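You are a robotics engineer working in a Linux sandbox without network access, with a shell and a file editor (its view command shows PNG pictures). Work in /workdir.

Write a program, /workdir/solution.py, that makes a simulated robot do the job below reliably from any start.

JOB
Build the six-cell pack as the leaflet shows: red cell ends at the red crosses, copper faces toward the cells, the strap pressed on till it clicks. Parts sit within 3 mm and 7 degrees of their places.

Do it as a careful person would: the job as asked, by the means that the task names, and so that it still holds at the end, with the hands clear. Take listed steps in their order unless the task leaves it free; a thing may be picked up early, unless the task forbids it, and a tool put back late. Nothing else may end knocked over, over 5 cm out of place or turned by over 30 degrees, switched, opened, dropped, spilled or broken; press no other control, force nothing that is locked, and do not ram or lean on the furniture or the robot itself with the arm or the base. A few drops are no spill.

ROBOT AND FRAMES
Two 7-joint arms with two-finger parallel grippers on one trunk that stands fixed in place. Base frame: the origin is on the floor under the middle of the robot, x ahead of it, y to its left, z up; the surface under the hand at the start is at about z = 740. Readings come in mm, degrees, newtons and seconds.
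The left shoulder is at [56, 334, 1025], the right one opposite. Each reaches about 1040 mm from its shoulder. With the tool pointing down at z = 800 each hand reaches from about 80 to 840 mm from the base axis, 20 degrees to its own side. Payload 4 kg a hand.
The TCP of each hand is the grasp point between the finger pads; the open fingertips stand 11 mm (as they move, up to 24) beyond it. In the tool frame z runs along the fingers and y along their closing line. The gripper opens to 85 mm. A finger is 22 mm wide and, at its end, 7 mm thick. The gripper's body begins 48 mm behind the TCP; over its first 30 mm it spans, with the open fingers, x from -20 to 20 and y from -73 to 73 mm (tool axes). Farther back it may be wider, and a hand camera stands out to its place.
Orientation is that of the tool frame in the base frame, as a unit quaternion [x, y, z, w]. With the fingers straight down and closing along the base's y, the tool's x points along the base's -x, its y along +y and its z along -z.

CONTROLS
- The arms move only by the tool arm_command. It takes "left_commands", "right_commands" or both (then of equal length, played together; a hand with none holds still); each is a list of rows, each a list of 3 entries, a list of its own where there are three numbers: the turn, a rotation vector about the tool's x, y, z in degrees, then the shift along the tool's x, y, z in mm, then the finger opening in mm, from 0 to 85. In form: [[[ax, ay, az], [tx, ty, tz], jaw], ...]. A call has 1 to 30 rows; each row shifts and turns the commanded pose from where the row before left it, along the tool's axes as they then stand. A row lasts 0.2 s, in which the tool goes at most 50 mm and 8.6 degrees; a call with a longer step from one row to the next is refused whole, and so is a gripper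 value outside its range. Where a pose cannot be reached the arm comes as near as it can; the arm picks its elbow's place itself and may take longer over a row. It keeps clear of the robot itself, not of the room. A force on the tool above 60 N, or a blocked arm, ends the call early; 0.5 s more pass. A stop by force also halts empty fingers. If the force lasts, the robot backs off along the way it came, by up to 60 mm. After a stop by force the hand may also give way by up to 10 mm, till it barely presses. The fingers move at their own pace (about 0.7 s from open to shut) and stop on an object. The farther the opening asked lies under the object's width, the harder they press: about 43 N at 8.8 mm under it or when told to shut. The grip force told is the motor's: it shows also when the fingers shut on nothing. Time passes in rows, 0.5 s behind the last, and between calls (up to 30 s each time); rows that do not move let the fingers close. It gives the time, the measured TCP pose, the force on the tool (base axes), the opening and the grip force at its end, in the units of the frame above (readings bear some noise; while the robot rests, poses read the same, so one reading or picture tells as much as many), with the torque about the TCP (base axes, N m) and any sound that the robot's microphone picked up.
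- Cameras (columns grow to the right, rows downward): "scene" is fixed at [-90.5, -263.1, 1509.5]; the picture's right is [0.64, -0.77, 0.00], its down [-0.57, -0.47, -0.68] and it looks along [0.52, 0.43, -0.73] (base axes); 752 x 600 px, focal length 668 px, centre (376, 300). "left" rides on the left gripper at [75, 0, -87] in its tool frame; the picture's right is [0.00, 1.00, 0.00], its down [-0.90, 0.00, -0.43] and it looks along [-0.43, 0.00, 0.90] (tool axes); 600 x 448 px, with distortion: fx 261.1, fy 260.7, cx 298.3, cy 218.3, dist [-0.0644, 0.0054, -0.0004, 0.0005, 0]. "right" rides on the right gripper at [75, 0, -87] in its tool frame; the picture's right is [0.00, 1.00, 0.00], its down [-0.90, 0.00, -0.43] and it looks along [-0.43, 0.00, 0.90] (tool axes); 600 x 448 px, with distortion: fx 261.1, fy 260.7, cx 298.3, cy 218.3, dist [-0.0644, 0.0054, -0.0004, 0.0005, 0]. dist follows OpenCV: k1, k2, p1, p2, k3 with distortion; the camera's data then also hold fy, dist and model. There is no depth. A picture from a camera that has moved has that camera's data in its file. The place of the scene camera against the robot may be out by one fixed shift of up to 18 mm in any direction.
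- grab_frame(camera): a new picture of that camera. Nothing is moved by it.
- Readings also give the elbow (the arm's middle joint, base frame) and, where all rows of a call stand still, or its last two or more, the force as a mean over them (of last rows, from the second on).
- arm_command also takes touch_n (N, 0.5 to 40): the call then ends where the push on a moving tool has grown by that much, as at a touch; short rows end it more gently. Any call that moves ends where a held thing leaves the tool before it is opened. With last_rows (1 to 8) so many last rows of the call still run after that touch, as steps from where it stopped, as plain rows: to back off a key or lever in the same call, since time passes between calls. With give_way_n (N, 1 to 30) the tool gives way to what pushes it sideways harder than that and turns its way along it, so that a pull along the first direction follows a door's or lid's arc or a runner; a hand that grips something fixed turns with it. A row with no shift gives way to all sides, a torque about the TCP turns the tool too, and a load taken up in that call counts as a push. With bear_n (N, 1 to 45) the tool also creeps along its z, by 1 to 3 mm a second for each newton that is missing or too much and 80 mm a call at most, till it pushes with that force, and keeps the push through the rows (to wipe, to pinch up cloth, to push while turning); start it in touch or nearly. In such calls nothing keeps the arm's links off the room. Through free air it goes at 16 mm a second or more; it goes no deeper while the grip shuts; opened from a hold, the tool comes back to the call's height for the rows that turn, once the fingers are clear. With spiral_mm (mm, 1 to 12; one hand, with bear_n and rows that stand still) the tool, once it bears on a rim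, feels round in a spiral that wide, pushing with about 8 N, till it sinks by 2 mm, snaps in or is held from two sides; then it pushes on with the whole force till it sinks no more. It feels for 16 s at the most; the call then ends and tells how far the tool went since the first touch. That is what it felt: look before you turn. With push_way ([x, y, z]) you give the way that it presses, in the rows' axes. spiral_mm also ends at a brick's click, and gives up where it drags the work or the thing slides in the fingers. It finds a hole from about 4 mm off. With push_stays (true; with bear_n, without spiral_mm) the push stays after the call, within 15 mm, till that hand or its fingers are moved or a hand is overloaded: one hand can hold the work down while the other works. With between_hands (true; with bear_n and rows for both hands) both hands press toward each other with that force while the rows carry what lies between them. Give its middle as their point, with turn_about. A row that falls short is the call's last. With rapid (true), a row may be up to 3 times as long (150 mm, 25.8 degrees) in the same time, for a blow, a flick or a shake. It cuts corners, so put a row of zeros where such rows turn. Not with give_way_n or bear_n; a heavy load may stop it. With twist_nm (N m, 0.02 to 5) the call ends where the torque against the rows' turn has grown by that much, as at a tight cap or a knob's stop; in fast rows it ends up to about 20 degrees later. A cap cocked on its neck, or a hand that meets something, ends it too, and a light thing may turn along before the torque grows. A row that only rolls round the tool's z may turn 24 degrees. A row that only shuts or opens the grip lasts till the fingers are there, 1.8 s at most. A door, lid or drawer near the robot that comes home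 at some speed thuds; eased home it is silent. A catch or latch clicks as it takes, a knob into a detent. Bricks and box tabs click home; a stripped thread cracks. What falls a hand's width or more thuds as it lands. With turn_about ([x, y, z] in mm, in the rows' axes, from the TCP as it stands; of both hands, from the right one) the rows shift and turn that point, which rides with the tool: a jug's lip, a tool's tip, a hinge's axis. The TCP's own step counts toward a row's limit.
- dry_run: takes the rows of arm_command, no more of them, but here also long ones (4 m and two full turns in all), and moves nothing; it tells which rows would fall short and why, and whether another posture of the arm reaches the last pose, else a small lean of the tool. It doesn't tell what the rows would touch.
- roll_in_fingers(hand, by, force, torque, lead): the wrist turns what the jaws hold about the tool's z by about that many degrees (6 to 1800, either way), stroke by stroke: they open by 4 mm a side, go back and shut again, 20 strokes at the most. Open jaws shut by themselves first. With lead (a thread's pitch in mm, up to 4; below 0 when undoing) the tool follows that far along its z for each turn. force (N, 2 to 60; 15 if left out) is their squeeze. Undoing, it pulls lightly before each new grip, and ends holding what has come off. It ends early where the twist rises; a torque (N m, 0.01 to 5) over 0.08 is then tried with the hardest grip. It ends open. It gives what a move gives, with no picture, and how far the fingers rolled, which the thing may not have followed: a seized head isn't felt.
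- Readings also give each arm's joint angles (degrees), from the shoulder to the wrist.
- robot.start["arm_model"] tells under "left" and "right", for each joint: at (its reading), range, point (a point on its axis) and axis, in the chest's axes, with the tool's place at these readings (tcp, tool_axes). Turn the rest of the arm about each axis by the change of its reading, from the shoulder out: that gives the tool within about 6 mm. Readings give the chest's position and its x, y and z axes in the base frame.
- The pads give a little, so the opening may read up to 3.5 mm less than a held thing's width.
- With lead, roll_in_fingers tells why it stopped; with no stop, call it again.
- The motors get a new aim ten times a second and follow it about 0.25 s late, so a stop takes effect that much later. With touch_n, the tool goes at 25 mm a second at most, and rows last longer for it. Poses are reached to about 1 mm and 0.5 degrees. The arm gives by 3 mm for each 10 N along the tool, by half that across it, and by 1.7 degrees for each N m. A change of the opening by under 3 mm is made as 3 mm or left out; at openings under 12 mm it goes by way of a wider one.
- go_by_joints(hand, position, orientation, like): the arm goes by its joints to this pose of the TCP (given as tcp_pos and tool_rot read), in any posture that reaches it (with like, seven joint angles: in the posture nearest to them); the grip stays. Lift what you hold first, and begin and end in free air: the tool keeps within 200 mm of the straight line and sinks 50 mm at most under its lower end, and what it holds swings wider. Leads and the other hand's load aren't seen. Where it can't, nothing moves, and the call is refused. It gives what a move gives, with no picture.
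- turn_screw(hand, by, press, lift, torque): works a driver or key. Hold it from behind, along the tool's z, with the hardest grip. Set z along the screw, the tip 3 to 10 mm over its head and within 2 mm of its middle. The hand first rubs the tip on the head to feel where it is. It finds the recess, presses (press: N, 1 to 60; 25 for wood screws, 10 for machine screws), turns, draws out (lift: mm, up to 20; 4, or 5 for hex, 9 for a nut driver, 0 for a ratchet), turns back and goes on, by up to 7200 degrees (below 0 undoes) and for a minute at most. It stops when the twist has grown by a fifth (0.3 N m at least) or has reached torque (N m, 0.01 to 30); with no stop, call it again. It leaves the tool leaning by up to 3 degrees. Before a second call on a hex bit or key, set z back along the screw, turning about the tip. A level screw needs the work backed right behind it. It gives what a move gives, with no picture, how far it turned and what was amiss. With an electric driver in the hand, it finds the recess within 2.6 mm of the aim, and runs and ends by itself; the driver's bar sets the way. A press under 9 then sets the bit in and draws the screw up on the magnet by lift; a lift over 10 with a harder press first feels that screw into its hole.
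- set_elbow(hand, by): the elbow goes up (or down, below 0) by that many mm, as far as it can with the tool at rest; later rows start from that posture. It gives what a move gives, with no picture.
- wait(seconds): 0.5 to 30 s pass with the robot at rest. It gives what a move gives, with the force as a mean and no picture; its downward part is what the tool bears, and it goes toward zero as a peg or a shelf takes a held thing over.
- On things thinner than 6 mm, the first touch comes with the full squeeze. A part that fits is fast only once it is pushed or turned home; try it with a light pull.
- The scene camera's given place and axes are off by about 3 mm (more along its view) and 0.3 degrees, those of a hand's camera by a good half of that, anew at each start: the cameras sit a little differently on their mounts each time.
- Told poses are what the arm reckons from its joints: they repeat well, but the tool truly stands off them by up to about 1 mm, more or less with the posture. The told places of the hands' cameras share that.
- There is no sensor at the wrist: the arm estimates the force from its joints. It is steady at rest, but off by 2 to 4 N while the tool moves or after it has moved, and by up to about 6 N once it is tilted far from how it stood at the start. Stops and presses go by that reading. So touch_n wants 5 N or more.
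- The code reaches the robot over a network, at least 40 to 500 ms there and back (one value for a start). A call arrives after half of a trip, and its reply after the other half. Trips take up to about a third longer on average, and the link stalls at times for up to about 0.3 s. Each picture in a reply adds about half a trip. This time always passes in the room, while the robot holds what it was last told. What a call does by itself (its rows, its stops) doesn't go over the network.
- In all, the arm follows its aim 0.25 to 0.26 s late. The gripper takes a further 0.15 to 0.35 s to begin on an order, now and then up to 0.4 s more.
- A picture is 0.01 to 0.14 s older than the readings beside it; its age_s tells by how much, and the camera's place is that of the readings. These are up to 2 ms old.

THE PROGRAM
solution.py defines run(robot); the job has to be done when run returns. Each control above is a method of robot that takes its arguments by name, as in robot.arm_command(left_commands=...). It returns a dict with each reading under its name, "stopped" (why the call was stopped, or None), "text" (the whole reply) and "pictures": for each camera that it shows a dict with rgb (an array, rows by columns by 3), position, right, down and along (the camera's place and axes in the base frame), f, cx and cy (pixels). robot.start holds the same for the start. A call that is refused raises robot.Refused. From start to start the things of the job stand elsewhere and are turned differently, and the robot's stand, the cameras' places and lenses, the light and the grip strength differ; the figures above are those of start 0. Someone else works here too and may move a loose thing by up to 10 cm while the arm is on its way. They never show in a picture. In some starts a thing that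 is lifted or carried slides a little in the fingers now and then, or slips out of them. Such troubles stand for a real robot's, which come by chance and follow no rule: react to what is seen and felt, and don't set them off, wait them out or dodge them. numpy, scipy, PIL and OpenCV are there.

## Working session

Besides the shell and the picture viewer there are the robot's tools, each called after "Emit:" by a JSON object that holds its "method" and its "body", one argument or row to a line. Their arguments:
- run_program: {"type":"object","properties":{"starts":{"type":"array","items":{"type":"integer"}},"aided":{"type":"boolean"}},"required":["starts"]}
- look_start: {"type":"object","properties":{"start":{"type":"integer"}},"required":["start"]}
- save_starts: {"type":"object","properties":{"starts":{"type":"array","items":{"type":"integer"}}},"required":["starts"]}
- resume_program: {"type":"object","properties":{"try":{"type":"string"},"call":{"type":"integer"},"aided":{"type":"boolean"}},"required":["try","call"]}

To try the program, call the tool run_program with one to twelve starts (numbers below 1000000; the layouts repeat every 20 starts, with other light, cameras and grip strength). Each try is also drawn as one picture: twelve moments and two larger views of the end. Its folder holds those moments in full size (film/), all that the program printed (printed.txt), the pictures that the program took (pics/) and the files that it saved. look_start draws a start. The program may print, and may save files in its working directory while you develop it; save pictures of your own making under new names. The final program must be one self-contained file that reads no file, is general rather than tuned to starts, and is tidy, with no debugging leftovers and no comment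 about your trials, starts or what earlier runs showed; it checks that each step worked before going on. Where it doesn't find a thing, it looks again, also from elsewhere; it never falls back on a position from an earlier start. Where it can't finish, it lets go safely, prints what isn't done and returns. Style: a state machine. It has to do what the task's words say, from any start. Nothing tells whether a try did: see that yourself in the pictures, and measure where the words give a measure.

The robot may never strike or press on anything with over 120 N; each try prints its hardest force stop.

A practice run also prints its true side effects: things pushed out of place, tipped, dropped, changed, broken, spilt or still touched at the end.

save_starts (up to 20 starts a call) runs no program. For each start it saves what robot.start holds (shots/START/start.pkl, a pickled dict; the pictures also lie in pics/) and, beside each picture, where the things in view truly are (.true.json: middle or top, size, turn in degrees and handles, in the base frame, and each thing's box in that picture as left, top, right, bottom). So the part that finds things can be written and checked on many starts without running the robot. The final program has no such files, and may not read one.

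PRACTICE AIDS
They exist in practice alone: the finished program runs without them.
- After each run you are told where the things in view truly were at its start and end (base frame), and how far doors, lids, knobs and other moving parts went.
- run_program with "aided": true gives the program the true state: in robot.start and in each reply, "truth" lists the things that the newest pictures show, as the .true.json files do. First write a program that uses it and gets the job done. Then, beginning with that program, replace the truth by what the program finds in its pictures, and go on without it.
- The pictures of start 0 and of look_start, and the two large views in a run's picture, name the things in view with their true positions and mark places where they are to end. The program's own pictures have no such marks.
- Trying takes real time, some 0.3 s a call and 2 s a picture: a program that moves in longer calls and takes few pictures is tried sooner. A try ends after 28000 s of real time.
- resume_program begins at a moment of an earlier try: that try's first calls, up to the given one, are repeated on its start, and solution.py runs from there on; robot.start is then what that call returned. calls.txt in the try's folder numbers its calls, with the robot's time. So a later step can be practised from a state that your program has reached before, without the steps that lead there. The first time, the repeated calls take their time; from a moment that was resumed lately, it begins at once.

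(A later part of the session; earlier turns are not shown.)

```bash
                    return self.turn_round
            tool = self.pack.pose @ shift(*offset) @ seat @ inverse(self.in_hand)
            if not arm.reaches(tool) or tool[2, 2] > -0.93:
                return self.put_back
            if attempt == 0:
                arm.move(shift(z=hover - 4.0) @ tool, 4.0)
            gap = self.lower(arm, tool, rim)
            if gap < (4.5 if part.shape is STRAP else 2.2):
                return self.press if part.shape is STRAP else self.release
            if attempt == 0 and abs(gap - rim) < 4.0 and part.shape in CONTACTS:
                self.in_hand = shift(z=gap - rim) @ self.in_hand
            arm.rise(6.0, 3.0)
        return self.put_back

    @staticmethod
    def lower(arm, tool, rim):
        """Goes down to the tool's pose in stages, each correcting the last; gives the gap left at a touch."""
        for height in (rim + 10.0, rim + 2.5):
            if arm.pose[2, 3] - tool[2, 3] > height + 1.5 and arm.feel_to(shift(z=height) @ tool, 3.0) > 1.5:
                return arm.pose[2, 3] - tool[2, 3]
        return arm.feel_to(shift(z=-3.0) @ tool, 1.5) - 3.0

    def turn_round(self):
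        """The held part shows its other face than was thought: it is taken anew."""
        self.in_hand = self.in_hand @ turn(z=180)
        self.move.grip = replace(self.move.grip, tool=turn(z=180) @ self.move.grip.tool)
        return self.put_back

    def put_back(self):
        """Sets the held part down on a free spot, standing as it does in the hand."""
        move, arm = self.move, self.move.arm
        arm.rise(25.0)
        planner = Planner(self, move.part)
        grip = Grip(inverse(self.in_hand), move.grip.width, False)
        spots = [(arm.strain(tool) - planner.terrain.room(carry(tool, hand_points(grip.opening))), rest)
                 for rest, _ in planner.stops() for tool in [rest @ grip.tool] if tool[2, 2] < -0.5]
        cost, move.target = min(spots, key=lambda spot: spot[0], default=(math.inf, None))
        if cost == math.inf:
            raise Trouble("no free spot for the held part")
        move.seat = None
        return self.set_down

    def follow_cradle(self):
        """The cradle is not where it was: the part is set down and the bench looked over."""
        print("the cradle is not where it was")
        self.put_back()()
        return self.survey

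    def press(self):
        """Presses the strap down till it clicks."""
        arm = self.move.arm
        for force in (20.0, 32.0, 45.0):
            arm.follow([], rest=10, bear_n=force)
            if "snap" in self.readings["text"] or "click" in self.readings["text"]:
                return self.release
        raise Trouble("the strap did not click")

    def release(self):
        move, arm = self.move, self.move.arm
        move.part.pose = arm.pose @ self.in_hand
        self.let_go(arm, move.grip.width + 6.0)
        return self.verify

    def verify(self):
        move, arm = self.move, self.move.arm
        arm.rise(15.0)
        view = arm.look()
        self.loose.remove(move.part)
        self.set_filled(self.filled + [move.seat])
        if not (self.refit_pack([view]) and self.sits(move.seat, [view])):
            print(f"the {move.part.shape.name} is not seen in its seat")
            self.set_filled(self.filled[:-1])
            return self.search
        print(f"{len(self.filled)} of {len(SEATS)}: {move.part.shape.name} seated")
        return self.choose

    # ------------------------------------------------------------ states that end a trouble or the job

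    def recover(self):
        """Frees the hand, then looks again."""
        arm, move = self.active, self.move
        if arm is None:
            return self.survey
        holding, arm.held_width = arm.held_width, None
        arm.wait(1.0)
        if holding:
            move.part.pose = arm.pose @ self.in_hand
            if arm.width > holding - 4.0:
                arm.feel_to(shift(z=-150.0) @ arm.pose, 3.0)
                move.part.pose = arm.pose @ self.in_hand
                self.let_go(arm, move.grip.width + 6.0)
        if arm.pose[2, 3] < TABLE_Z + 90.0:
            arm.rise(50.0)
        arm.set_jaw(OPEN)
        return self.search if move and self.bench else self.survey

    def finish(self):
        if self.active and self.active.held_width:
            self.recover()
        for arm in self.arms:
            if arm not in self.parked:
                self.park(arm)

    def report(self):
        empty = [seat.shape.name for seat in SEATS if seat not in self.filled]
        print(f"not done: {', '.join(empty)}" if empty else "the pack is built")


def run(robot):
    Job(robot).run()
E
cat > w/dev.py <<'E'


# ================= development logging (not part of the final file)
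import pickle, time, os, traceback
np.set_printoptions(suppress=True, precision=2, linewidth=170)
_J = [None]; _N = [0]; _T0 = time.process_time()
def _log(*a):
    j = _J[0]
    print('[%6.1f c%.0f]' % (j.readings.get('clock', 0) if j else 0, time.process_time() - _T0), *a, flush=True)
_flog = open('log.txt', 'w')
def _dbg(*a):
    j = _J[0]
    print('[%6.1f]' % (j.readings.get('clock', 0) if j else 0), *a, file=_flog, flush=True)
def _look(self):
    self.wait()
    picture = self.robot.grab_frame(camera=self.name)["pictures"][self.name]
    j = _J[0]; _N[0] += 1
    pic = dict(picture); pic['rgb'] = cv2.imencode('.png', picture['rgb'])[1]
    pickle.dump(dict(pic=pic, pose=self.pose, w=self.width, hand=self.name, corr=self.camera.correction, casts=list(self.camera.casts), state=j._state,
                     pack=j.pack.pose if j.pack else None, filled=[SEATS.index(s) for s in j.filled], loose=[(p.shape.name, p.pose) for p in j.loose],
                     in_hand=j.in_hand, part=(j.move.part.shape.name, j.move.part.pose) if j.move else None), open('v%03d.pkl' % _N[0], 'wb'))
    _dbg('  view', _N[0], self.name, self.pose[:3, 3], 'yaw %.0f' % (heading(self.pose[:3, 1]) - 90), 'q7 %.0f' % self.reading('joint angles')[6])
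    return View(self.camera, picture, self.pose, self.width)
Arm.look = _look
def _wrap_state(name):
    f = getattr(Job, name)
    def g(self):
        self._state = name; _dbg('STATE', name)
        try:
            r = f(self)
        except Trouble as t:
            _dbg('  TROUBLE', name, t); raise
        m = self.move
        if name == 'choose' and m:
            _dbg('  move', m.part.shape.name, m.part.centre, 'tilt %.0f' % angle_between(m.part.pose[:3, 2], [0, 0, 1]), m.arm.name, 'grip', grips(m.part.shape).index(m.grip),
                 'cost %.0f' % m.cost, 'seat %d' % SEATS.index(m.seat) if m.seat else 'STOP %s up %.1f' % (m.target[:3, 3], m.target[2, 2]))
        if name == 'locate':
            _dbg('  loose', [(p.shape.name[:3], p.centre.round().astype(int).tolist()) for p in self.loose], 'pack', twist_of(self.pack.pose))
        if name == 'calibrate':
            _dbg('  cam', [twist_of(a.camera.correction) for a in self.arms])
        return r
    g.__name__ = name
    setattr(Job, name, g)
for _n in ('survey find_cradle locate calibrate choose examine search grasp set_down insert turn_round put_back follow_cradle press release verify recover finish inspect').split():
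    if hasattr(Job, _n): _wrap_state(_n)
_fit = fit
def fit(part, views, *a, **k):
    p0 = part.pose.copy(); c0 = part.centre
    r = _fit(part, views, *a, **k)
    if _J[0]._state not in ('locate', 'find_cradle'):
        _dbg('    fit', part.shape.name, len(views), '%.2f %d' % r, 'at', part.centre, 'd', part.centre - c0, rotation_vector(part.pose @ inverse(p0)))
    return r
_find = find
def find(shape, *a, **k):
    r = _find(shape, *a, **k)
    _dbg('    find', shape.name, [('%.2f' % m, p.centre.round().astype(int).tolist()) for m, p in r])
    return r
_sense = sense
def sense(part, views, *a):
    r = _sense(part, views, *a)
    if _J[0]._state not in ('locate', 'find_cradle'): _dbg('    sense %.2f' % r)
    return r
_feel = Arm.feel_to
def _feel_to(self, goal, step=2.0):
    r = _feel(self, goal, step)
    _dbg('    feel off', self.pose[:3, 3] - goal[:3, 3], 'rot', rotation_vector(self.pose @ inverse(goal)), 'F', np.array(self.reading('force')), 'w %.1f' % self.width)
    return r
Arm.feel_to = _feel_to
_note = Arm.note
def _note2(self, reply):
    heard = [l for l in reply['text'].split('\n') if 'heard' in l]
    if reply['stopped'] or heard: _dbg('    stopped:', reply['stopped'], heard, 'w', reply[self.name + '_gripper_width'], 'F', reply[self.name + '_force'])
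    return _note(self, reply)
Arm.note = _note2
_route = Job.route
def _route2(self, arm, goal):
    r = _route(self, arm, goal)
    if r[1] < 12: _dbg('    route room', r[1], arm.name, arm.pose[:3, 3], goal[:3, 3])
    return r
Job.route = _route2
_print = print
def run(robot):
    j = Job(robot); _J[0] = j; j._state = ''
    try:
        j.run()
    except Exception:
        traceback.print_exc(file=_flog); print(traceback.format_exc()[-700:])
    _log('end', 'pictures', _N[0], 'troubles', j.troubles, 'moves', j.moves)
E
bash build.sh w/dev.py; python -c "
import sys; sys.path.insert(0,'w')
from S import *
print(len(hand_points(85.)),len(pad_points(20.)),len(grips(LINK)))"; wc -l solution.py
```

```text
2846 456 24
1887 solution.py
```

```bash
cd /workdir && wc -l src/*.py w/dev.py && cat build.sh && cat src/a_geom.py src/b_shapes.py
```

```text
   90 src/a_geom.py
  270 src/b_shapes.py
  148 src/c_view.py
  154 src/d_fit.py
  158 src/e_find.py
  146 src/f_room.py
  183 src/g_arm.py
  149 src/h_plan.py
  501 src/i_job.py
   88 w/dev.py
 1887 total
cd /workdir; cat src/[a-z]_*.py > w/S.py; cp w/S.py solution.py; for f in "$@"; do cat $f >> solution.py; done
"""Builds the six-cell pack: cells, links, terminals, strap.

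Lengths are in mm, angles in degrees, poses are 4 x 4 matrices in the base frame.
"""
import copy
import itertools
import math
from dataclasses import dataclass, replace
from functools import lru_cache

import cv2
import numpy as np
from scipy import ndimage
from scipy.spatial import ConvexHull
from scipy.spatial.transform import Rotation

TABLE_Z = 740.0
BOARD_HEIGHT = 8.0
BENCH = (170.0, 790.0, -500.0, 500.0)      # x and y range in which parts are looked for


# ---------------------------------------------------------------- poses

def shift(x=0.0, y=0.0, z=0.0):
    pose = np.eye(4)
    pose[:3, 3] = x, y, z
    return pose


def turn(x=0.0, y=0.0, z=0.0):
    """The pose of a rotation vector."""
    pose = np.eye(4)
    pose[:3, :3] = cv2.Rodrigues(np.radians([float(x), float(y), float(z)]))[0]
    return pose


def inverse(pose):
    back = np.eye(4)
    back[:3, :3] = pose[:3, :3].T
    back[:3, 3] = -pose[:3, 3] @ pose[:3, :3]
    return back


def carry(pose, points):
    return np.asarray(points, float) @ pose[:3, :3].T + pose[:3, 3]


def rotation_vector(pose):
    sines = np.array([pose[2, 1] - pose[1, 2], pose[0, 2] - pose[2, 0], pose[1, 0] - pose[0, 1]]) / 2
    angle = math.atan2(np.linalg.norm(sines), (np.trace(pose[:3, :3]) - 1) / 2)
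    if angle > 3.0:
        return np.degrees(Rotation.from_matrix(pose[:3, :3]).as_rotvec())
    return np.degrees(sines) / np.sinc(angle / math.pi)


def twist_of(pose):
    return np.concatenate([pose[:3, 3], rotation_vector(pose)])


def nudge(step):
    """The pose of a shift (first three numbers) and a turn (last three)."""
    return shift(*step[:3]) @ turn(*step[3:])


def heading(vector):
    return math.degrees(math.atan2(vector[1], vector[0]))


def wrap(angle):
    return (angle + 180.0) % 360.0 - 180.0


def unit(vectors):
    vectors = np.asarray(vectors, float)
    return vectors / np.maximum(np.linalg.norm(vectors, axis=-1, keepdims=True), 1e-9)


def angle_between(a, b):
    return math.degrees(math.acos(np.clip(np.dot(a, b), -1.0, 1.0)))


def fingers_down(x, y, z, yaw=0.0):
    """A tool pose; at yaw 0 the jaws close along y and the camera is on the robot's side."""
    return shift(x, y, z) @ turn(z=yaw) @ np.diag([-1.0, 1.0, -1.0, 1.0])


def at_height(pose, z):
    return shift(z=z - pose[2, 3]) @ pose


# ---------------------------------------------------------------- shapes

class Solid:
    """A convex body, given by its corners."""

    def __init__(self, corners):
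        self.corners = np.array(corners, float)
        planes = np.unique(np.round(ConvexHull(self.corners).equations, 4) + 0.0, axis=0)
        self.normals, self.offsets = planes[:, :3], planes[:, 3]

    def distance(self, points):
        """Negative inside; outside, never more than the true distance."""
        return (points @ self.normals.T + self.offsets).max(axis=1)

    def hides(self, points, eye):
        near = points @ self.normals.T + self.offsets
        slope = (self.normals @ eye + self.offsets) - near
        share = -near / np.where(np.abs(slope) < 1e-9, 1e-9, slope)
        enters = np.where(slope < 0, share, 0.0).max(axis=1)
        leaves = np.where(slope < 0, 1.0, share).min(axis=1)
        return np.maximum(enters, 0.0) < np.minimum(leaves, 1.0)

    def grid(self, spacing, inset):
        low, high = self.corners.min(axis=0) + inset, self.corners.max(axis=0) - inset
        axes = [np.linspace(a, b, 1 + math.ceil((b - a) / spacing)) for a, b in zip(low, high)]
        return np.stack(np.meshgrid(*axes), axis=-1).reshape(-1, 3)

    def skin(self, spacing):
        """Points all over the surface."""
        points = self.grid(spacing, 0.0)
        depth = self.distance(points)
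        return points[(depth < 0.4) & (depth > -0.6 * spacing)]

    def core(self, spacing):
        """Points all through the inside."""
        points = self.grid(spacing, 1.2)
        return points[self.distance(points) < -1.0]


def block(xs, ys, zs):
    return Solid(list(itertools.product(xs, ys, zs)))


def sides(polygon):
    return zip(polygon, np.roll(polygon, -1, axis=0))


def circle(radius, count):
    angles = (np.arange(count) + 0.5) * 2 * math.pi / count
    return radius * np.c_[np.cos(angles), np.sin(angles)]


def rectangle(x0, x1, y0, y1):
    return np.array([[x0, y0], [x1, y0], [x1, y1], [x0, y1]], float)


class Shape:
    """Solids, those of them that make the outline (hull), and samples of the edges that can show.

    An outline edge shows where it lies on the silhouette; a mark's edge lies in a surface and
    has a fixed outward direction. Each sample names the colour on its inner side.
    """

    def __init__(self, name, colour, spacing, rounding):
        self.name, self.colour, self.spacing, self.rounding = name, colour, spacing, rounding
        self.solids, self.hull, self.samples = [], [], []

    def edge(self, a, b, colour, radius=0.0, outward=(0, 0, 0), normal=(0, 0, 0)):
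        length = np.linalg.norm(b - a)
        count = max(1, round((length - 2.0) / self.spacing))
        for along in length / 2 + (np.arange(count) - (count - 1) / 2) * self.spacing:
            self.samples.append((a + unit(b - a) * along, unit(b - a), radius, outward, normal, colour))

    def prism(self, polygon, z0, z1, outline=True):
        self.solids.append(Solid([(*corner, z) for corner in polygon for z in (z0, z1)]))
        if outline:
            self.hull.append(self.solids[-1])
            r = self.rounding
            inner = polygon - r * np.sign(polygon - polygon.mean(axis=0))
            for a, b in sides(inner):
                for start, end in (((*a, z0 + r), (*b, z0 + r)), ((*a, z1 - r), (*b, z1 - r)),
                                   ((*a, z0 + r), (*a, z1 - r))):
                    self.edge(np.array(start), np.array(end), self.colour, r)

    def rod(self, frame, radius, z0, z1, outline=False):
        """A cylinder about the frame's z axis."""
        self.solids.append(Solid(carry(frame, [(*p, z) for p in circle(radius, 16) for z in (z0, z1)])))
        if outline:
            self.hull.append(self.solids[-1])
            r = self.rounding
            self.edge(*carry(frame, [(0, 0, z0), (0, 0, z1)]), self.colour, radius)
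            for z in (z0 + r, z1 - r):
                for a, b in sides(carry(frame, [(*p, z) for p in circle(radius - 0.8 * r, 20)])):
                    self.edge(a, b, self.colour, r)

    def mark(self, polygon, z, colour, hole=False):
        """A patch on a surface that faces up; its corners run counter-clockwise."""
        for a, b in sides(np.c_[polygon, np.full(len(polygon), z)]):
            outward = np.cross(unit(b - a), (0, 0, -1 if hole else 1))
            self.edge(a, b, colour, 0.0, outward, (0, 0, 1))

    def patches(self, colour, spots, normals):
        """Places whose colour tells the shape from itself turned half round its z axis."""
        self.spot_colour, self.spots = colour, np.array(spots, float)
        self.spot_normals = unit(np.broadcast_to(normals, self.spots.shape))

    def finish(self):
        self.points, self.tangents, self.radii, self.outward, self.normals, self.colours = (
            np.array(column) for column in zip(*self.samples))
        self.corners = np.vstack([solid.corners for solid in self.solids])
        self.box = block(*zip(self.corners.min(axis=0), self.corners.max(axis=0)))
        self.centre = self.box.corners.mean(axis=0)
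        self.radius = np.linalg.norm(self.corners - self.centre, axis=1).max()
        self.core = np.vstack([solid.core(4.0) for solid in self.hull])
        return self

    def hides(self, pose, points, eye):
        back = inverse(pose)
        points, eye = carry(back, points), carry(back, eye)
        hidden = self.box.hides(points, eye)
        if hidden.any():
            hidden[hidden] = np.any([solid.hides(points[hidden], eye) for solid in self.solids], axis=0)
        return hidden


# Links and terminals: x along the part, y toward the copper, z up from the foot.
HALF_THICK, BODY_HEIGHT, TAB_TOP = 4.5, 23.7, 36.0
CELL_RADIUS, CELL_HALF = 11.5, 21.5
STRAP_THICK, RIB_HALF, RIB_TOP = 6.0, 26.0, 19.0
# Cradle: y along the row of bays, the red square at -x, +y; z up from the table.
PITCH, FLOOR, RIM, SLOT_X, POST_Y, POST_SHOULDER = 26.8, 5.0, 14.6, 28.9, 92.0, 28.0
BAY_Y = [(2.5 - bay) * PITCH for bay in range(6)]
CROSS_SIDE = [-1, 1, -1, 1, -1, 1]


def contact_shape(name, copper, half, tab, pads, ring):
    shape = Shape(name, name, 2.0, 1.0)
    shape.prism(rectangle(-half, half, -HALF_THICK, HALF_THICK), 0.0, BODY_HEIGHT)
    shape.prism(rectangle(-tab, tab, -HALF_THICK, HALF_THICK), BODY_HEIGHT - 2.0, TAB_TOP)
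    for x in pads:
        shape.prism(rectangle(x - 5, x + 5, HALF_THICK - 1, HALF_THICK + 2), 7.0, 17.0, outline=False)
    if ring:
        shape.rod(np.eye(4), 3.8, TAB_TOP, TAB_TOP + 2)
    shape.patches(copper, [(x, HALF_THICK + 1, z) for x in np.linspace(9 - half, half - 9, 7) for z in (10, 12, 14)],
                  (0, 1, 0))
    return shape.finish()


def cell_shape():
    """The cell lies along x, its red end toward +x."""
    shape = Shape("cell", "cell", 2.0, 1.0)
    shape.rod(turn(y=90), CELL_RADIUS, -20.3, 20.7, outline=True)
    shape.rod(turn(y=90), 4.0, -CELL_HALF, CELL_HALF)
    around = np.c_[np.zeros(16), circle(1.0, 16)]
    shape.patches("red", CELL_RADIUS * around + (15, 0, 0), around)
    return shape.finish()


def strap_shape():
    shape = Shape("strap", "blue", 2.5, 0.5)
    end = [(102, -7), (102, 7), (98, 11), (-98, 11)]
    shape.prism(np.array(end + [(-x, -y) for x, y in end], float), 0.0, STRAP_THICK)
    shape.prism(rectangle(-RIB_HALF, RIB_HALF, -4, 4), STRAP_THICK - 2.0, RIB_TOP)
    shape.patches("blue", [(0, 0, RIB_TOP)], (0, 0, 1))
    return shape.finish()


def cradle_shape(filled=()):
    """The cradle, with the parts of the filled seats as bodies that hide its edges."""
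    shape = Shape("cradle", "grey", 2.5, 0.5)
    end = 3 * PITCH + 1.8
    shape.prism(rectangle(-36.8, 36.8, -102, 102), 0.0, FLOOR)
    for side in (-1, 1):
        shape.prism(rectangle(*sorted((side * 34.4, side * 36.8)), -end, end), FLOOR - 2, RIM)
        shape.prism(rectangle(*sorted((side * 22.5, side * 23.7)), -end, end), FLOOR, FLOOR + 3, outline=False)
        shape.rod(shift(y=side * POST_Y), 6.0, FLOOR, POST_SHOULDER)
        shape.rod(shift(y=side * POST_Y), 3.0, POST_SHOULDER, 38.0)
        shape.mark(rectangle(-34.3, -16.3, side * 93.2 - 7, side * 93.2 + 7), FLOOR, "red" if side > 0 else "dark")
    for wall in range(7):
        y = (3 - wall) * PITCH
        shape.prism(rectangle(-24, 24, y - 1.3, y + 1.3), FLOOR, RIM + 2, outline=False)
        for side in (-1, 1):
            if wall in (0, 6) or (wall % 2 == 0) == (side > 0):
                shape.prism(rectangle(*sorted((side * 24, side * 35)), y - 1.3, y + 1.3), FLOOR, RIM,
                            outline=False)
    arm = [(6, -1.2), (6, 1.2), (1.2, 1.2)]
    cross = np.vstack([carry(turn(z=90 * k), np.c_[arm, np.zeros(3)])[:, :2] for k in range(4)])
    for y, side in zip(BAY_Y, CROSS_SIDE):
        shape.mark(cross + (13 * side, y), FLOOR, "cross")
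        shape.mark(rectangle(-1.2, 1.2, -6, 6) + (-13 * side, y), FLOOR, "minus")
    for seat in filled:
        shape.solids += [Solid(carry(seat.pose, solid.corners)) for solid in seat.shape.solids]
    shape.patches("red", [(x, y, FLOOR) for x in (-30, -25, -20) for y in (90, 93, 96)], (0, 0, 1))
    return shape.finish()


CELL, STRAP = cell_shape(), strap_shape()
LINK = contact_shape("link", "coppery", 25.0, 10.0, (-PITCH / 2, PITCH / 2), ring=False)
RED_TERMINAL = contact_shape("red terminal", "copper", 11.5, 7.0, (0.0,), ring=True)
BLACK_TERMINAL = contact_shape("black terminal", "coppery", 11.5, 7.0, (0.0,), ring=True)
CONTACTS = (LINK, RED_TERMINAL, BLACK_TERMINAL)


@dataclass(eq=False)
class Part:
    shape: Shape
    pose: np.ndarray

    @property
    def centre(self):
        return carry(self.pose, self.shape.centre)


def slot(shape, side, y):
    return Part(shape, shift(side * SLOT_X, y, FLOOR) @ turn(z=90 * side))


# The parts' places in the cradle's frame, in the leaflet's order.
SEATS = ([Part(CELL, shift(0, y, FLOOR + CELL_RADIUS) @ turn(z=90 - 90 * side)) for y, side in zip(BAY_Y, CROSS_SIDE)]
         + [slot(LINK, 1, k * PITCH) for k in (0, 2, -2)] + [slot(LINK, -1, k * PITCH) for k in (1, -1)]
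         + [slot(BLACK_TERMINAL, -1, BAY_Y[-1]), slot(RED_TERMINAL, -1, BAY_Y[0]),
            Part(STRAP, shift(z=POST_SHOULDER) @ turn(z=90))])


# ---------------------------------------------------------------- the hand

OPEN = 85.0


def fingertip(width):
    """How far the fingertips stand beyond the TCP at this opening."""
    return 11.0 + 0.93 * (math.sqrt(57.15 ** 2 - (width / 2 - 4.9) ** 2) - 43.0)


def finger_solids(width):
    """Both fingers with their linkages, the two pads first, and the palm; in tool axes."""
    gap, tip = width / 2, fingertip(width)
    knuckle = (57.0 + 0.12 * width, -62.0 - 0.26 * width)

    def bar(a, b, radius):
        return [np.add(end, offset) for end in (a, b) for offset in circle(radius, 4) * 1.3]

    pieces = [(11.0, [(gap, tip), (gap + 7, tip), (gap + 9, tip - 37), (gap, tip - 37)]),
              (14.0, [(gap, tip - 36), (gap + 9, tip - 34), (gap + 31, tip - 41), (gap + 31, tip - 53),
                      (gap, tip - 53)]),
              (19.5, bar((13, -77), (gap + 8, tip - 45), 7.0)),
              (14.0, bar((gap + 25, tip - 48), knuckle, 7.5) + [(30, -90), (gap + 8, tip - 50)])]
    solids = [Solid([(x, side * y, z) for y, z in outline for x in (-half, half)])
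              for half, outline in pieces for side in (-1, 1)]
    return solids + [block((-20, 20), (-32, 32), (-92, -46))]


WRIST_SOLIDS = [block((-39, 39), (-39, 39), (-260, -92)), block((-56, -30), (-16, 16), (-119, -81)),
                block((38, 99), (-17, 17), (-125, -81)), block((30, 82), (-48, 48), (-168, -137)),
                block((-62, 62), (-62, 62), (-370, -255))]


@lru_cache(maxsize=None)
def pad_points(width):
    return np.vstack([solid.skin(3.5) for solid in finger_solids(width)[:2]])


@lru_cache(maxsize=None)
def hand_points(width):
    """Points on the whole hand at this opening, in tool axes."""
    return np.vstack([pad_points(width)] + [np.vstack([solid.skin(spacing), solid.corners])
                                            for solids, spacing in ((finger_solids(width)[2:], 7.0), (WRIST_SOLIDS, 14.0))
                                            for solid in solids])
```

```bash
cd /workdir && cat src/c_view.py src/d_fit.py
```

```text
# ---------------------------------------------------------------- pictures

def ramp(values, zero, one):
    return np.clip((values - zero) / (one - zero), 0.0, 1.0)


def pick(image, pixels):
    """Interpolated values of an image at an array of (column, row) places."""
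    flat = pixels.reshape(-1, 2).astype(np.float32)
    padded = np.vstack([flat, np.zeros((-len(flat) % 512 or 512, 2), np.float32)]).reshape(-1, 512, 2)
    values = cv2.remap(image, padded, None, cv2.INTER_LINEAR).reshape(-1, *image.shape[2:])
    return values[:len(flat)].reshape(pixels.shape[:-1] + image.shape[2:])


# Soft masks from the brightness against the table's, red over green (warm) and green over blue (golden).
COLOURS = {
    "yellow": lambda bright, warm, golden:
        ramp(golden, 0.30, 0.42) * ramp(warm, 0.40, 0.32) * ramp(warm, -0.02, 0.04),
    "copper": lambda bright, warm, golden:
        ramp(warm, 0.30, 0.38) * ramp(golden, 0.12, 0.19) * ramp(bright, 0.2, 0.35),
    "coppery": lambda bright, warm, golden: ramp(warm, 0.22, 0.34) * ramp(golden, 0.08, 0.17),
    "red": lambda bright, warm, golden:
        ramp(warm - golden, 0.17, 0.33) * ramp(golden, 0.22, 0.14) * ramp(bright, 0.15, 0.25),
    "cross": lambda bright, warm, golden: ramp(warm - golden, 0.03, 0.3),
    "minus": lambda bright, warm, golden: ramp(cv2.GaussianBlur(bright, (0, 0), 5.0) / bright, 1.0, 1.6),
    "green": lambda bright, warm, golden: ramp(-warm, 0.08, 0.24) * ramp(golden, 0.0, 0.1),
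    "blue": lambda bright, warm, golden:
        ramp(-warm - golden, 0.06, 0.26) * ramp(-golden, 0.0, 0.1) * ramp(bright, 0.15, 0.25),
    "dark": lambda bright, warm, golden: ramp(bright, 0.68, 0.34),
    "black": lambda bright, warm, golden:
        ramp(bright, 0.62, 0.36) * ramp(np.abs(warm) + np.abs(golden), 0.36, 0.24),
    "grey": lambda bright, warm, golden:
        ramp(np.abs(warm) + np.abs(golden), 0.22, 0.14) * ramp(bright, 0.25, 0.4),
    "wood": lambda bright, warm, golden:
        ramp(warm + golden, 0.13, 0.2) * ramp(warm, -0.03, -0.01) * ramp(warm, 0.42, 0.35)
        * ramp(golden, 0.05, 0.1) * ramp(golden, 0.38, 0.31) * ramp(bright, 0.25, 0.38),
    "paper": lambda bright, warm, golden: ramp(np.abs(warm) + np.abs(golden), 0.25, 0.17) * ramp(bright, 0.5, 0.7),
    "brown": lambda bright, warm, golden: ramp(warm, 0.13, 0.23),
}
BLENDS = {"link": ("yellow", "copper"), "red terminal": ("red", "copper"), "black terminal": ("dark", "copper"),
          "cell": ("green", "red"), "pack": ("grey", "green", "red", "yellow", "copper", "black")}
DISC = cv2.getStructuringElement(cv2.MORPH_ELLIPSE, (7, 7))


class Camera:
    """What has been learnt about a hand's camera: its mounting error and its colour cast."""

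    WOOD = np.array([1.0, 0.89, 0.70])

    def __init__(self):
        self.correction = np.eye(4)
        self.casts = []

    def balance(self, rgb):
        """The picture with the table's wood at its standard hue, and the wood's brightness in it."""
        top = rgb[:rgb.shape[0] // 2:3, ::3].reshape(-1, 3) + 0.5
        green, blue = top[:, 1] / top[:, 0], top[:, 2] / top[:, 0]
        wood = top[(np.abs(green - 0.89) < 0.09) & (np.abs(blue - 0.7) < 0.12) & (top[:, 0] > 50)]
        level = 160.0
        if len(wood) > 300:
            level = np.median(wood[:, 0])
            unclipped = wood[wood[:, 0] < 245]
            if len(self.casts) < 8 and len(unclipped) > 300:
                self.casts.append(np.median(unclipped / unclipped[:, :1], axis=0))
        cast = np.median(self.casts, axis=0) if self.casts else self.WOOD
        return rgb * (self.WOOD / cast).astype(np.float32), level


class View:
    """An undistorted picture with its camera's place and soft masks of the parts' colours."""

    BORDER = 24

    def __init__(self, camera, picture, tool, width):
        self.camera, self.tool, self.width = camera, tool, width
        self.told = shift(*picture["position"])
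        axes = np.array([picture["right"], picture["down"], picture["along"]], float).T
        self.told[:3, :3] = Rotation.from_matrix(axes).as_matrix()
        lens = np.array([[picture["f"], 0, picture["cx"]], [0, picture.get("fy", picture["f"]), picture["cy"]],
                         [0, 0, 1]], float)
        self.lens = lens + [[0, 0, self.BORDER], [0, 0, self.BORDER], [0, 0, 0]]
        rows, columns = picture["rgb"].shape[:2]
        self.size = (columns + 2 * self.BORDER, rows + 2 * self.BORDER)
        u, v = cv2.initUndistortRectifyMap(lens, np.array(picture.get("dist", np.zeros(5)), float), None,
                                           self.lens, self.size, cv2.CV_32FC1)
        rgb, self.level = camera.balance(picture["rgb"].astype(np.float32))
        self.rgb = cv2.remap(rgb, u, v, cv2.INTER_CUBIC, borderMode=cv2.BORDER_REPLICATE)
        self.framed = (u > 1) & (v > 1) & (u < columns - 2) & (v < rows - 2)
        self.masks, self.wobble = {}, np.eye(4)
        red, green, blue = cv2.split(np.maximum(cv2.GaussianBlur(self.rgb, (0, 0), 0.7), 0.0))
        value = np.maximum(np.maximum(red, green), blue) + 4.0
        self.tints = value / np.float32(self.level), (red - green) / value, (green - blue) / value
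        self.mask_hand()

    @property
    def pose(self):
        return self.told @ self.camera.correction @ self.wobble

    @property
    def eye(self):
        return self.pose[:3, 3]

    def project(self, points):
        local = carry(inverse(self.pose), points)
        return (local @ self.lens.T)[..., :2] / np.maximum(local[..., 2:], 5.0)

    def silhouette(self, solids, pose):
        image = np.zeros(self.size[::-1], np.uint8)
        for solid in solids:
            fill_hull(image, self.project(carry(pose, solid.corners)))
        return image

    def mask_hand(self):
        """Sets the mask of the pixels that show the room: inside the frame and not the hand."""
        hand = self.silhouette(finger_solids(self.width), self.tool)
        near = cv2.dilate(hand, np.ones((19, 19), np.uint8)) > 0
        hand = cv2.dilate(hand, np.ones((3, 3), np.uint8)) > 0
        hand |= near & ndimage.binary_dilation(self.mask("black") > 0.5) & self.beside_hand(hand)
        self.clear = (self.framed & ~hand).astype(np.float32)

    def beside_hand(self, hand):
        """Pixels where the hand's true outline may reach: all but those at the fingertips."""
        tips = self.project(carry(self.tool, [(0, 0, fingertip(self.width) - 22.0)]))[0]
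        return (np.arange(self.size[1]) > tips[1])[:, None] | (self.width > OPEN - 5)

    def mask(self, colour):
        if colour not in self.masks:
            self.masks[colour] = self.classify(colour).astype(np.float32)
        return self.masks[colour]

    def classify(self, colour):
        if colour in BLENDS:
            blend = np.max([self.mask(name) for name in BLENDS[colour]], axis=0)
            return cv2.morphologyEx(blend, cv2.MORPH_CLOSE, DISC)
        return COLOURS[colour](*self.tints)

    def onto_plane(self, image, z, corner, cell, size):
        """The image laid on a level grid: row i, column j lies at corner + cell * (i, j)."""
        grid = np.array([[0, cell, corner[0]], [cell, 0, corner[1]], [0, 0, z], [0, 0, 1]], float)
        homography = self.lens @ (inverse(self.pose) @ grid)[:3]
        return cv2.warpPerspective(image, homography, size[::-1], flags=cv2.INTER_LINEAR | cv2.WARP_INVERSE_MAP)


def fill_hull(image, pixels):
    hull = cv2.convexHull(np.round(np.clip(pixels, -4000, 4000) * 16).astype(np.int32))
    cv2.fillConvexPoly(image, hull, 1, cv2.LINE_8, 4)


# ---------------------------------------------------------------- fitting shapes to pictures

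# How far a fit may take a part from its first guess: three shifts, three turns.
LOOSE = (15.0, 15.0, 3.0, 10.0, 10.0, 25.0)
LEVEL = (15.0, 15.0, 0.3, 0.1, 0.1, 10.0)
MOUNT_SLACK = (1.8, 1.8, 2.5, 0.35, 0.2, 0.2)
EDGE_BIAS = 0.5                            # pixels by which all edges of a view may stand in or out
# How far one view may truly stand off its told place.
FIXED, STEADY, SHAKY = (0.01,) * 6, (0.4, 0.4, 0.4, 0.08, 0.08, 0.12), (0.8, 0.8, 0.8, 0.15, 0.15, 0.2)


def neighbours(part, others, distance=90.0):
    return [other for other in others if other is not part and np.linalg.norm(other.centre - part.centre)
            < distance + other.shape.radius + part.shape.radius]


def beyond(points, eye):
    return eye + 3.0 * (points - eye)


def expected_edges(view, part, others):
    """The part's edge samples that should show: places in its frame, outward steps, colours."""
    shape, back = part.shape, inverse(part.pose)
    eye = carry(back, view.eye)
    flat = shape.normals.any(axis=1)
    rays = unit(shape.points - eye)
    across = np.cross(shape.tangents, rays)
    rim = np.flatnonzero(~flat & (np.linalg.norm(across, axis=1) > 0.25))
    marks = np.flatnonzero(flat & ((shape.normals * rays).sum(axis=1) < -0.3))
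    index = np.r_[rim, rim, marks]
    outward = np.vstack([unit(across[rim]), -unit(across[rim]), shape.outward[marks]])
    points = shape.points[index] + shape.radii[index, None] * outward
    probes = np.where(flat[index, None], points + 0.3 * shape.normals[index], beyond(points + 0.7 * outward, eye))
    shows = ~shape.hides(np.eye(4), probes, eye)
    shows &= ~(flat[index] & shape.hides(np.eye(4), probes + 1.2 * outward, eye))
    index, points, outward = index[shows], points[shows], outward[shows]
    placed = carry(part.pose, points + 1.2 * outward)
    shows = pick(view.clear, view.project(placed)) > 0.99
    for other in others:
        alike = other.shape.colour == shape.colour
        shows &= ~other.shape.hides(other.pose, beyond(placed, view.eye) if alike else placed, view.eye)
        shows &= ~other.shape.hides(other.pose, carry(part.pose, points - 0.8 * outward), view.eye)
    return points[shows], shape.tangents[index][shows], outward[shows], shape.colours[index][shows]


def measure_edges(view, part, others, reach):
    """Looks for each expected edge within reach pixels.

    Gives the samples' places in the part's frame, the edges' normals and places in the picture,
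    and which of them were found.
    """
    points, tangents, outward, colours = expected_edges(view, part, others)
    pixels = view.project(carry(part.pose, points))
    along = unit(view.project(carry(part.pose, points + tangents)) - pixels)
    normals = along[:, ::-1] * (1, -1)
    normals *= np.sign(((view.project(carry(part.pose, points + outward)) - pixels) * normals).sum(axis=1))[:, None]
    steps = np.arange(-reach - 2.0, reach + 2.1, 0.5)
    lines = pixels[:, None] + steps[None, :, None] * normals[:, None]
    profile = np.zeros(lines.shape[:2], np.float32)
    for colour in set(colours):
        profile[colours == colour] = pick(view.mask(colour), lines[colours == colour])
    drop = (profile[:, :-8] + profile[:, 1:-7] + profile[:, 2:-6]
            - profile[:, 6:-2] - profile[:, 7:-1] - profile[:, 8:]) / 3
    drop *= ndimage.minimum_filter1d(pick(view.clear, lines), 9, axis=1)[:, 4:-4]
    best = (ndimage.uniform_filter1d(drop, 3, axis=1) - 0.1 * np.abs(steps[4:-4]) / reach).argmax(axis=1)
    found = drop[np.arange(len(best)), best] > 0.35
    pixels = pixels + steps[4:-4][best, None] * normals
    steps = np.arange(-2.0, 2.1, 0.5)
    for _ in range(2):
        rgb = pick(view.rgb, pixels[:, None] + steps[None, :, None] * normals[:, None])
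        contrast = rgb[:, 0] - rgb[:, -1]
        inside = np.einsum("nsc,nc->ns", rgb - rgb[:, -1:], contrast) / ((contrast ** 2).sum(axis=1)[:, None] + 1.0)
        pixels = pixels + np.clip(0.5 * np.clip(inside, -0.2, 1.2).sum(axis=1) - 2.25, -1, 1)[:, None] * normals
    return points, normals, pixels, found & (np.linalg.norm(contrast, axis=1) > 10.0)


def edge_errors(view, placed, normals, pixels):
    """Pixel errors, their slopes by the points' places, and the error that counts as a match."""
    local = carry(inverse(view.pose), placed)
    depth = np.maximum(local[:, 2:], 5.0)
    errors = ((view.project(placed) - pixels) * normals).sum(axis=1)
    slopes = normals * np.diag(view.lens)[:2] / depth
    slopes = np.c_[slopes, -(slopes * local[:, :2] / depth).sum(axis=1)]
    return errors, slopes @ view.pose[:3, :3].T, 0.5 + 0.4 * view.lens[0, 0] / depth[:, 0]


def twist_slopes(frame, placed, slopes):
    slopes = slopes @ frame[:3, :3]
    return np.c_[slopes, np.radians(np.cross(carry(inverse(frame), placed), slopes))]


def fit(part, views, others=(), slack=LOOSE, axes=np.eye(4), wobble=FIXED, reaches=(7, 4, 2.5, 2.5), camera=None):
    """Moves the part onto its edges in the views; gives the share and number of edges that match.

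    The slack is meant along the given axes. Each view's wobble is fitted along, and so is the
    mount of a camera that is given.
    """
    others = neighbours(part, others)
    frame = shift(*(part.centre - axes[:3, 3])) @ axes
    first = inverse(frame) @ part.pose
    stiffness = np.diag(1.0 / np.r_[slack, MOUNT_SLACK, np.tile(wobble, len(views))] ** 2)
    for reach in reaches:
        edges = [measure_edges(view, part, others, reach) for view in views]
        for _ in range(3):
            moved = part.pose @ inverse(first)
            offsets = [inverse(frame) @ moved, camera.correction if camera else np.eye(4)]
            matrix = stiffness.copy()
            pull = stiffness @ np.concatenate([twist_of(pose) for pose in offsets + [view.wobble for view in views]])
            matched = expected = 0
            for index, (view, (points, normals, pixels, found)) in enumerate(zip(views, edges), 2):
                placed = carry(part.pose, points)
                errors, slopes, allowed = edge_errors(view, placed, normals, pixels)
                rows = np.zeros((len(points), len(pull)))
                rows[:, :6] = twist_slopes(moved, placed, slopes)
                rows[:, 6 * index:6 * index + 6] = -twist_slopes(view.pose, placed, slopes)
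                rows[:, 6:12] = rows[:, 6 * index:6 * index + 6] * (view.camera is camera)
                weights = 0.5 * found / (1.0 + (errors / (0.25 * reach * allowed)) ** 2) / allowed ** 2
                common = weights / (weights.sum() + 1.0 / EDGE_BIAS ** 2)
                rows, errors = rows - common @ rows, errors - common @ errors
                matrix += rows.T @ (rows * weights[:, None])
                pull += rows.T @ (errors * weights)
                matched += np.sum(found & (np.abs(errors) < allowed))
                expected += len(found)
            steps = [nudge(step) for step in -np.linalg.solve(matrix, pull).reshape(-1, 6)]
            part.pose = moved @ steps[0] @ first
            if camera:
                camera.correction = camera.correction @ steps[1]
            for view, step in zip(views, steps[2:]):
                view.wobble = view.wobble @ step
    return matched / max(expected, 1), int(matched)


def copies(views):
    """Stand-ins for the views, so that a fit's wobble does not stay with them."""
    return [copy.copy(view) for view in views]


def sense(part, views, others=()):
    """Above 0 where the views show the part's telling patches on its one side and not on the other."""
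    shape, votes = part.shape, 0.0
    others = neighbours(part, others)
    for sign, pose in ((1, part.pose), (-1, part.pose @ turn(z=180))):
        spots, normals = carry(pose, shape.spots), shape.spot_normals @ pose[:3, :3].T
        for view in views:
            pixels = view.project(spots)
            weights = ramp((unit(view.eye - spots) * normals).sum(axis=1), 0.15, 0.5) * pick(view.clear, pixels)
            for other in others:
                weights *= ~other.shape.hides(other.pose, spots + 1.5 * normals, view.eye)
            nearness = 170.0 / np.linalg.norm(view.eye - part.centre)
            shown = pick(view.mask(shape.spot_colour), pixels)
            votes += sign * nearness ** 2 * np.mean(weights * (2.5 * shown - 1.0))
    return votes
```

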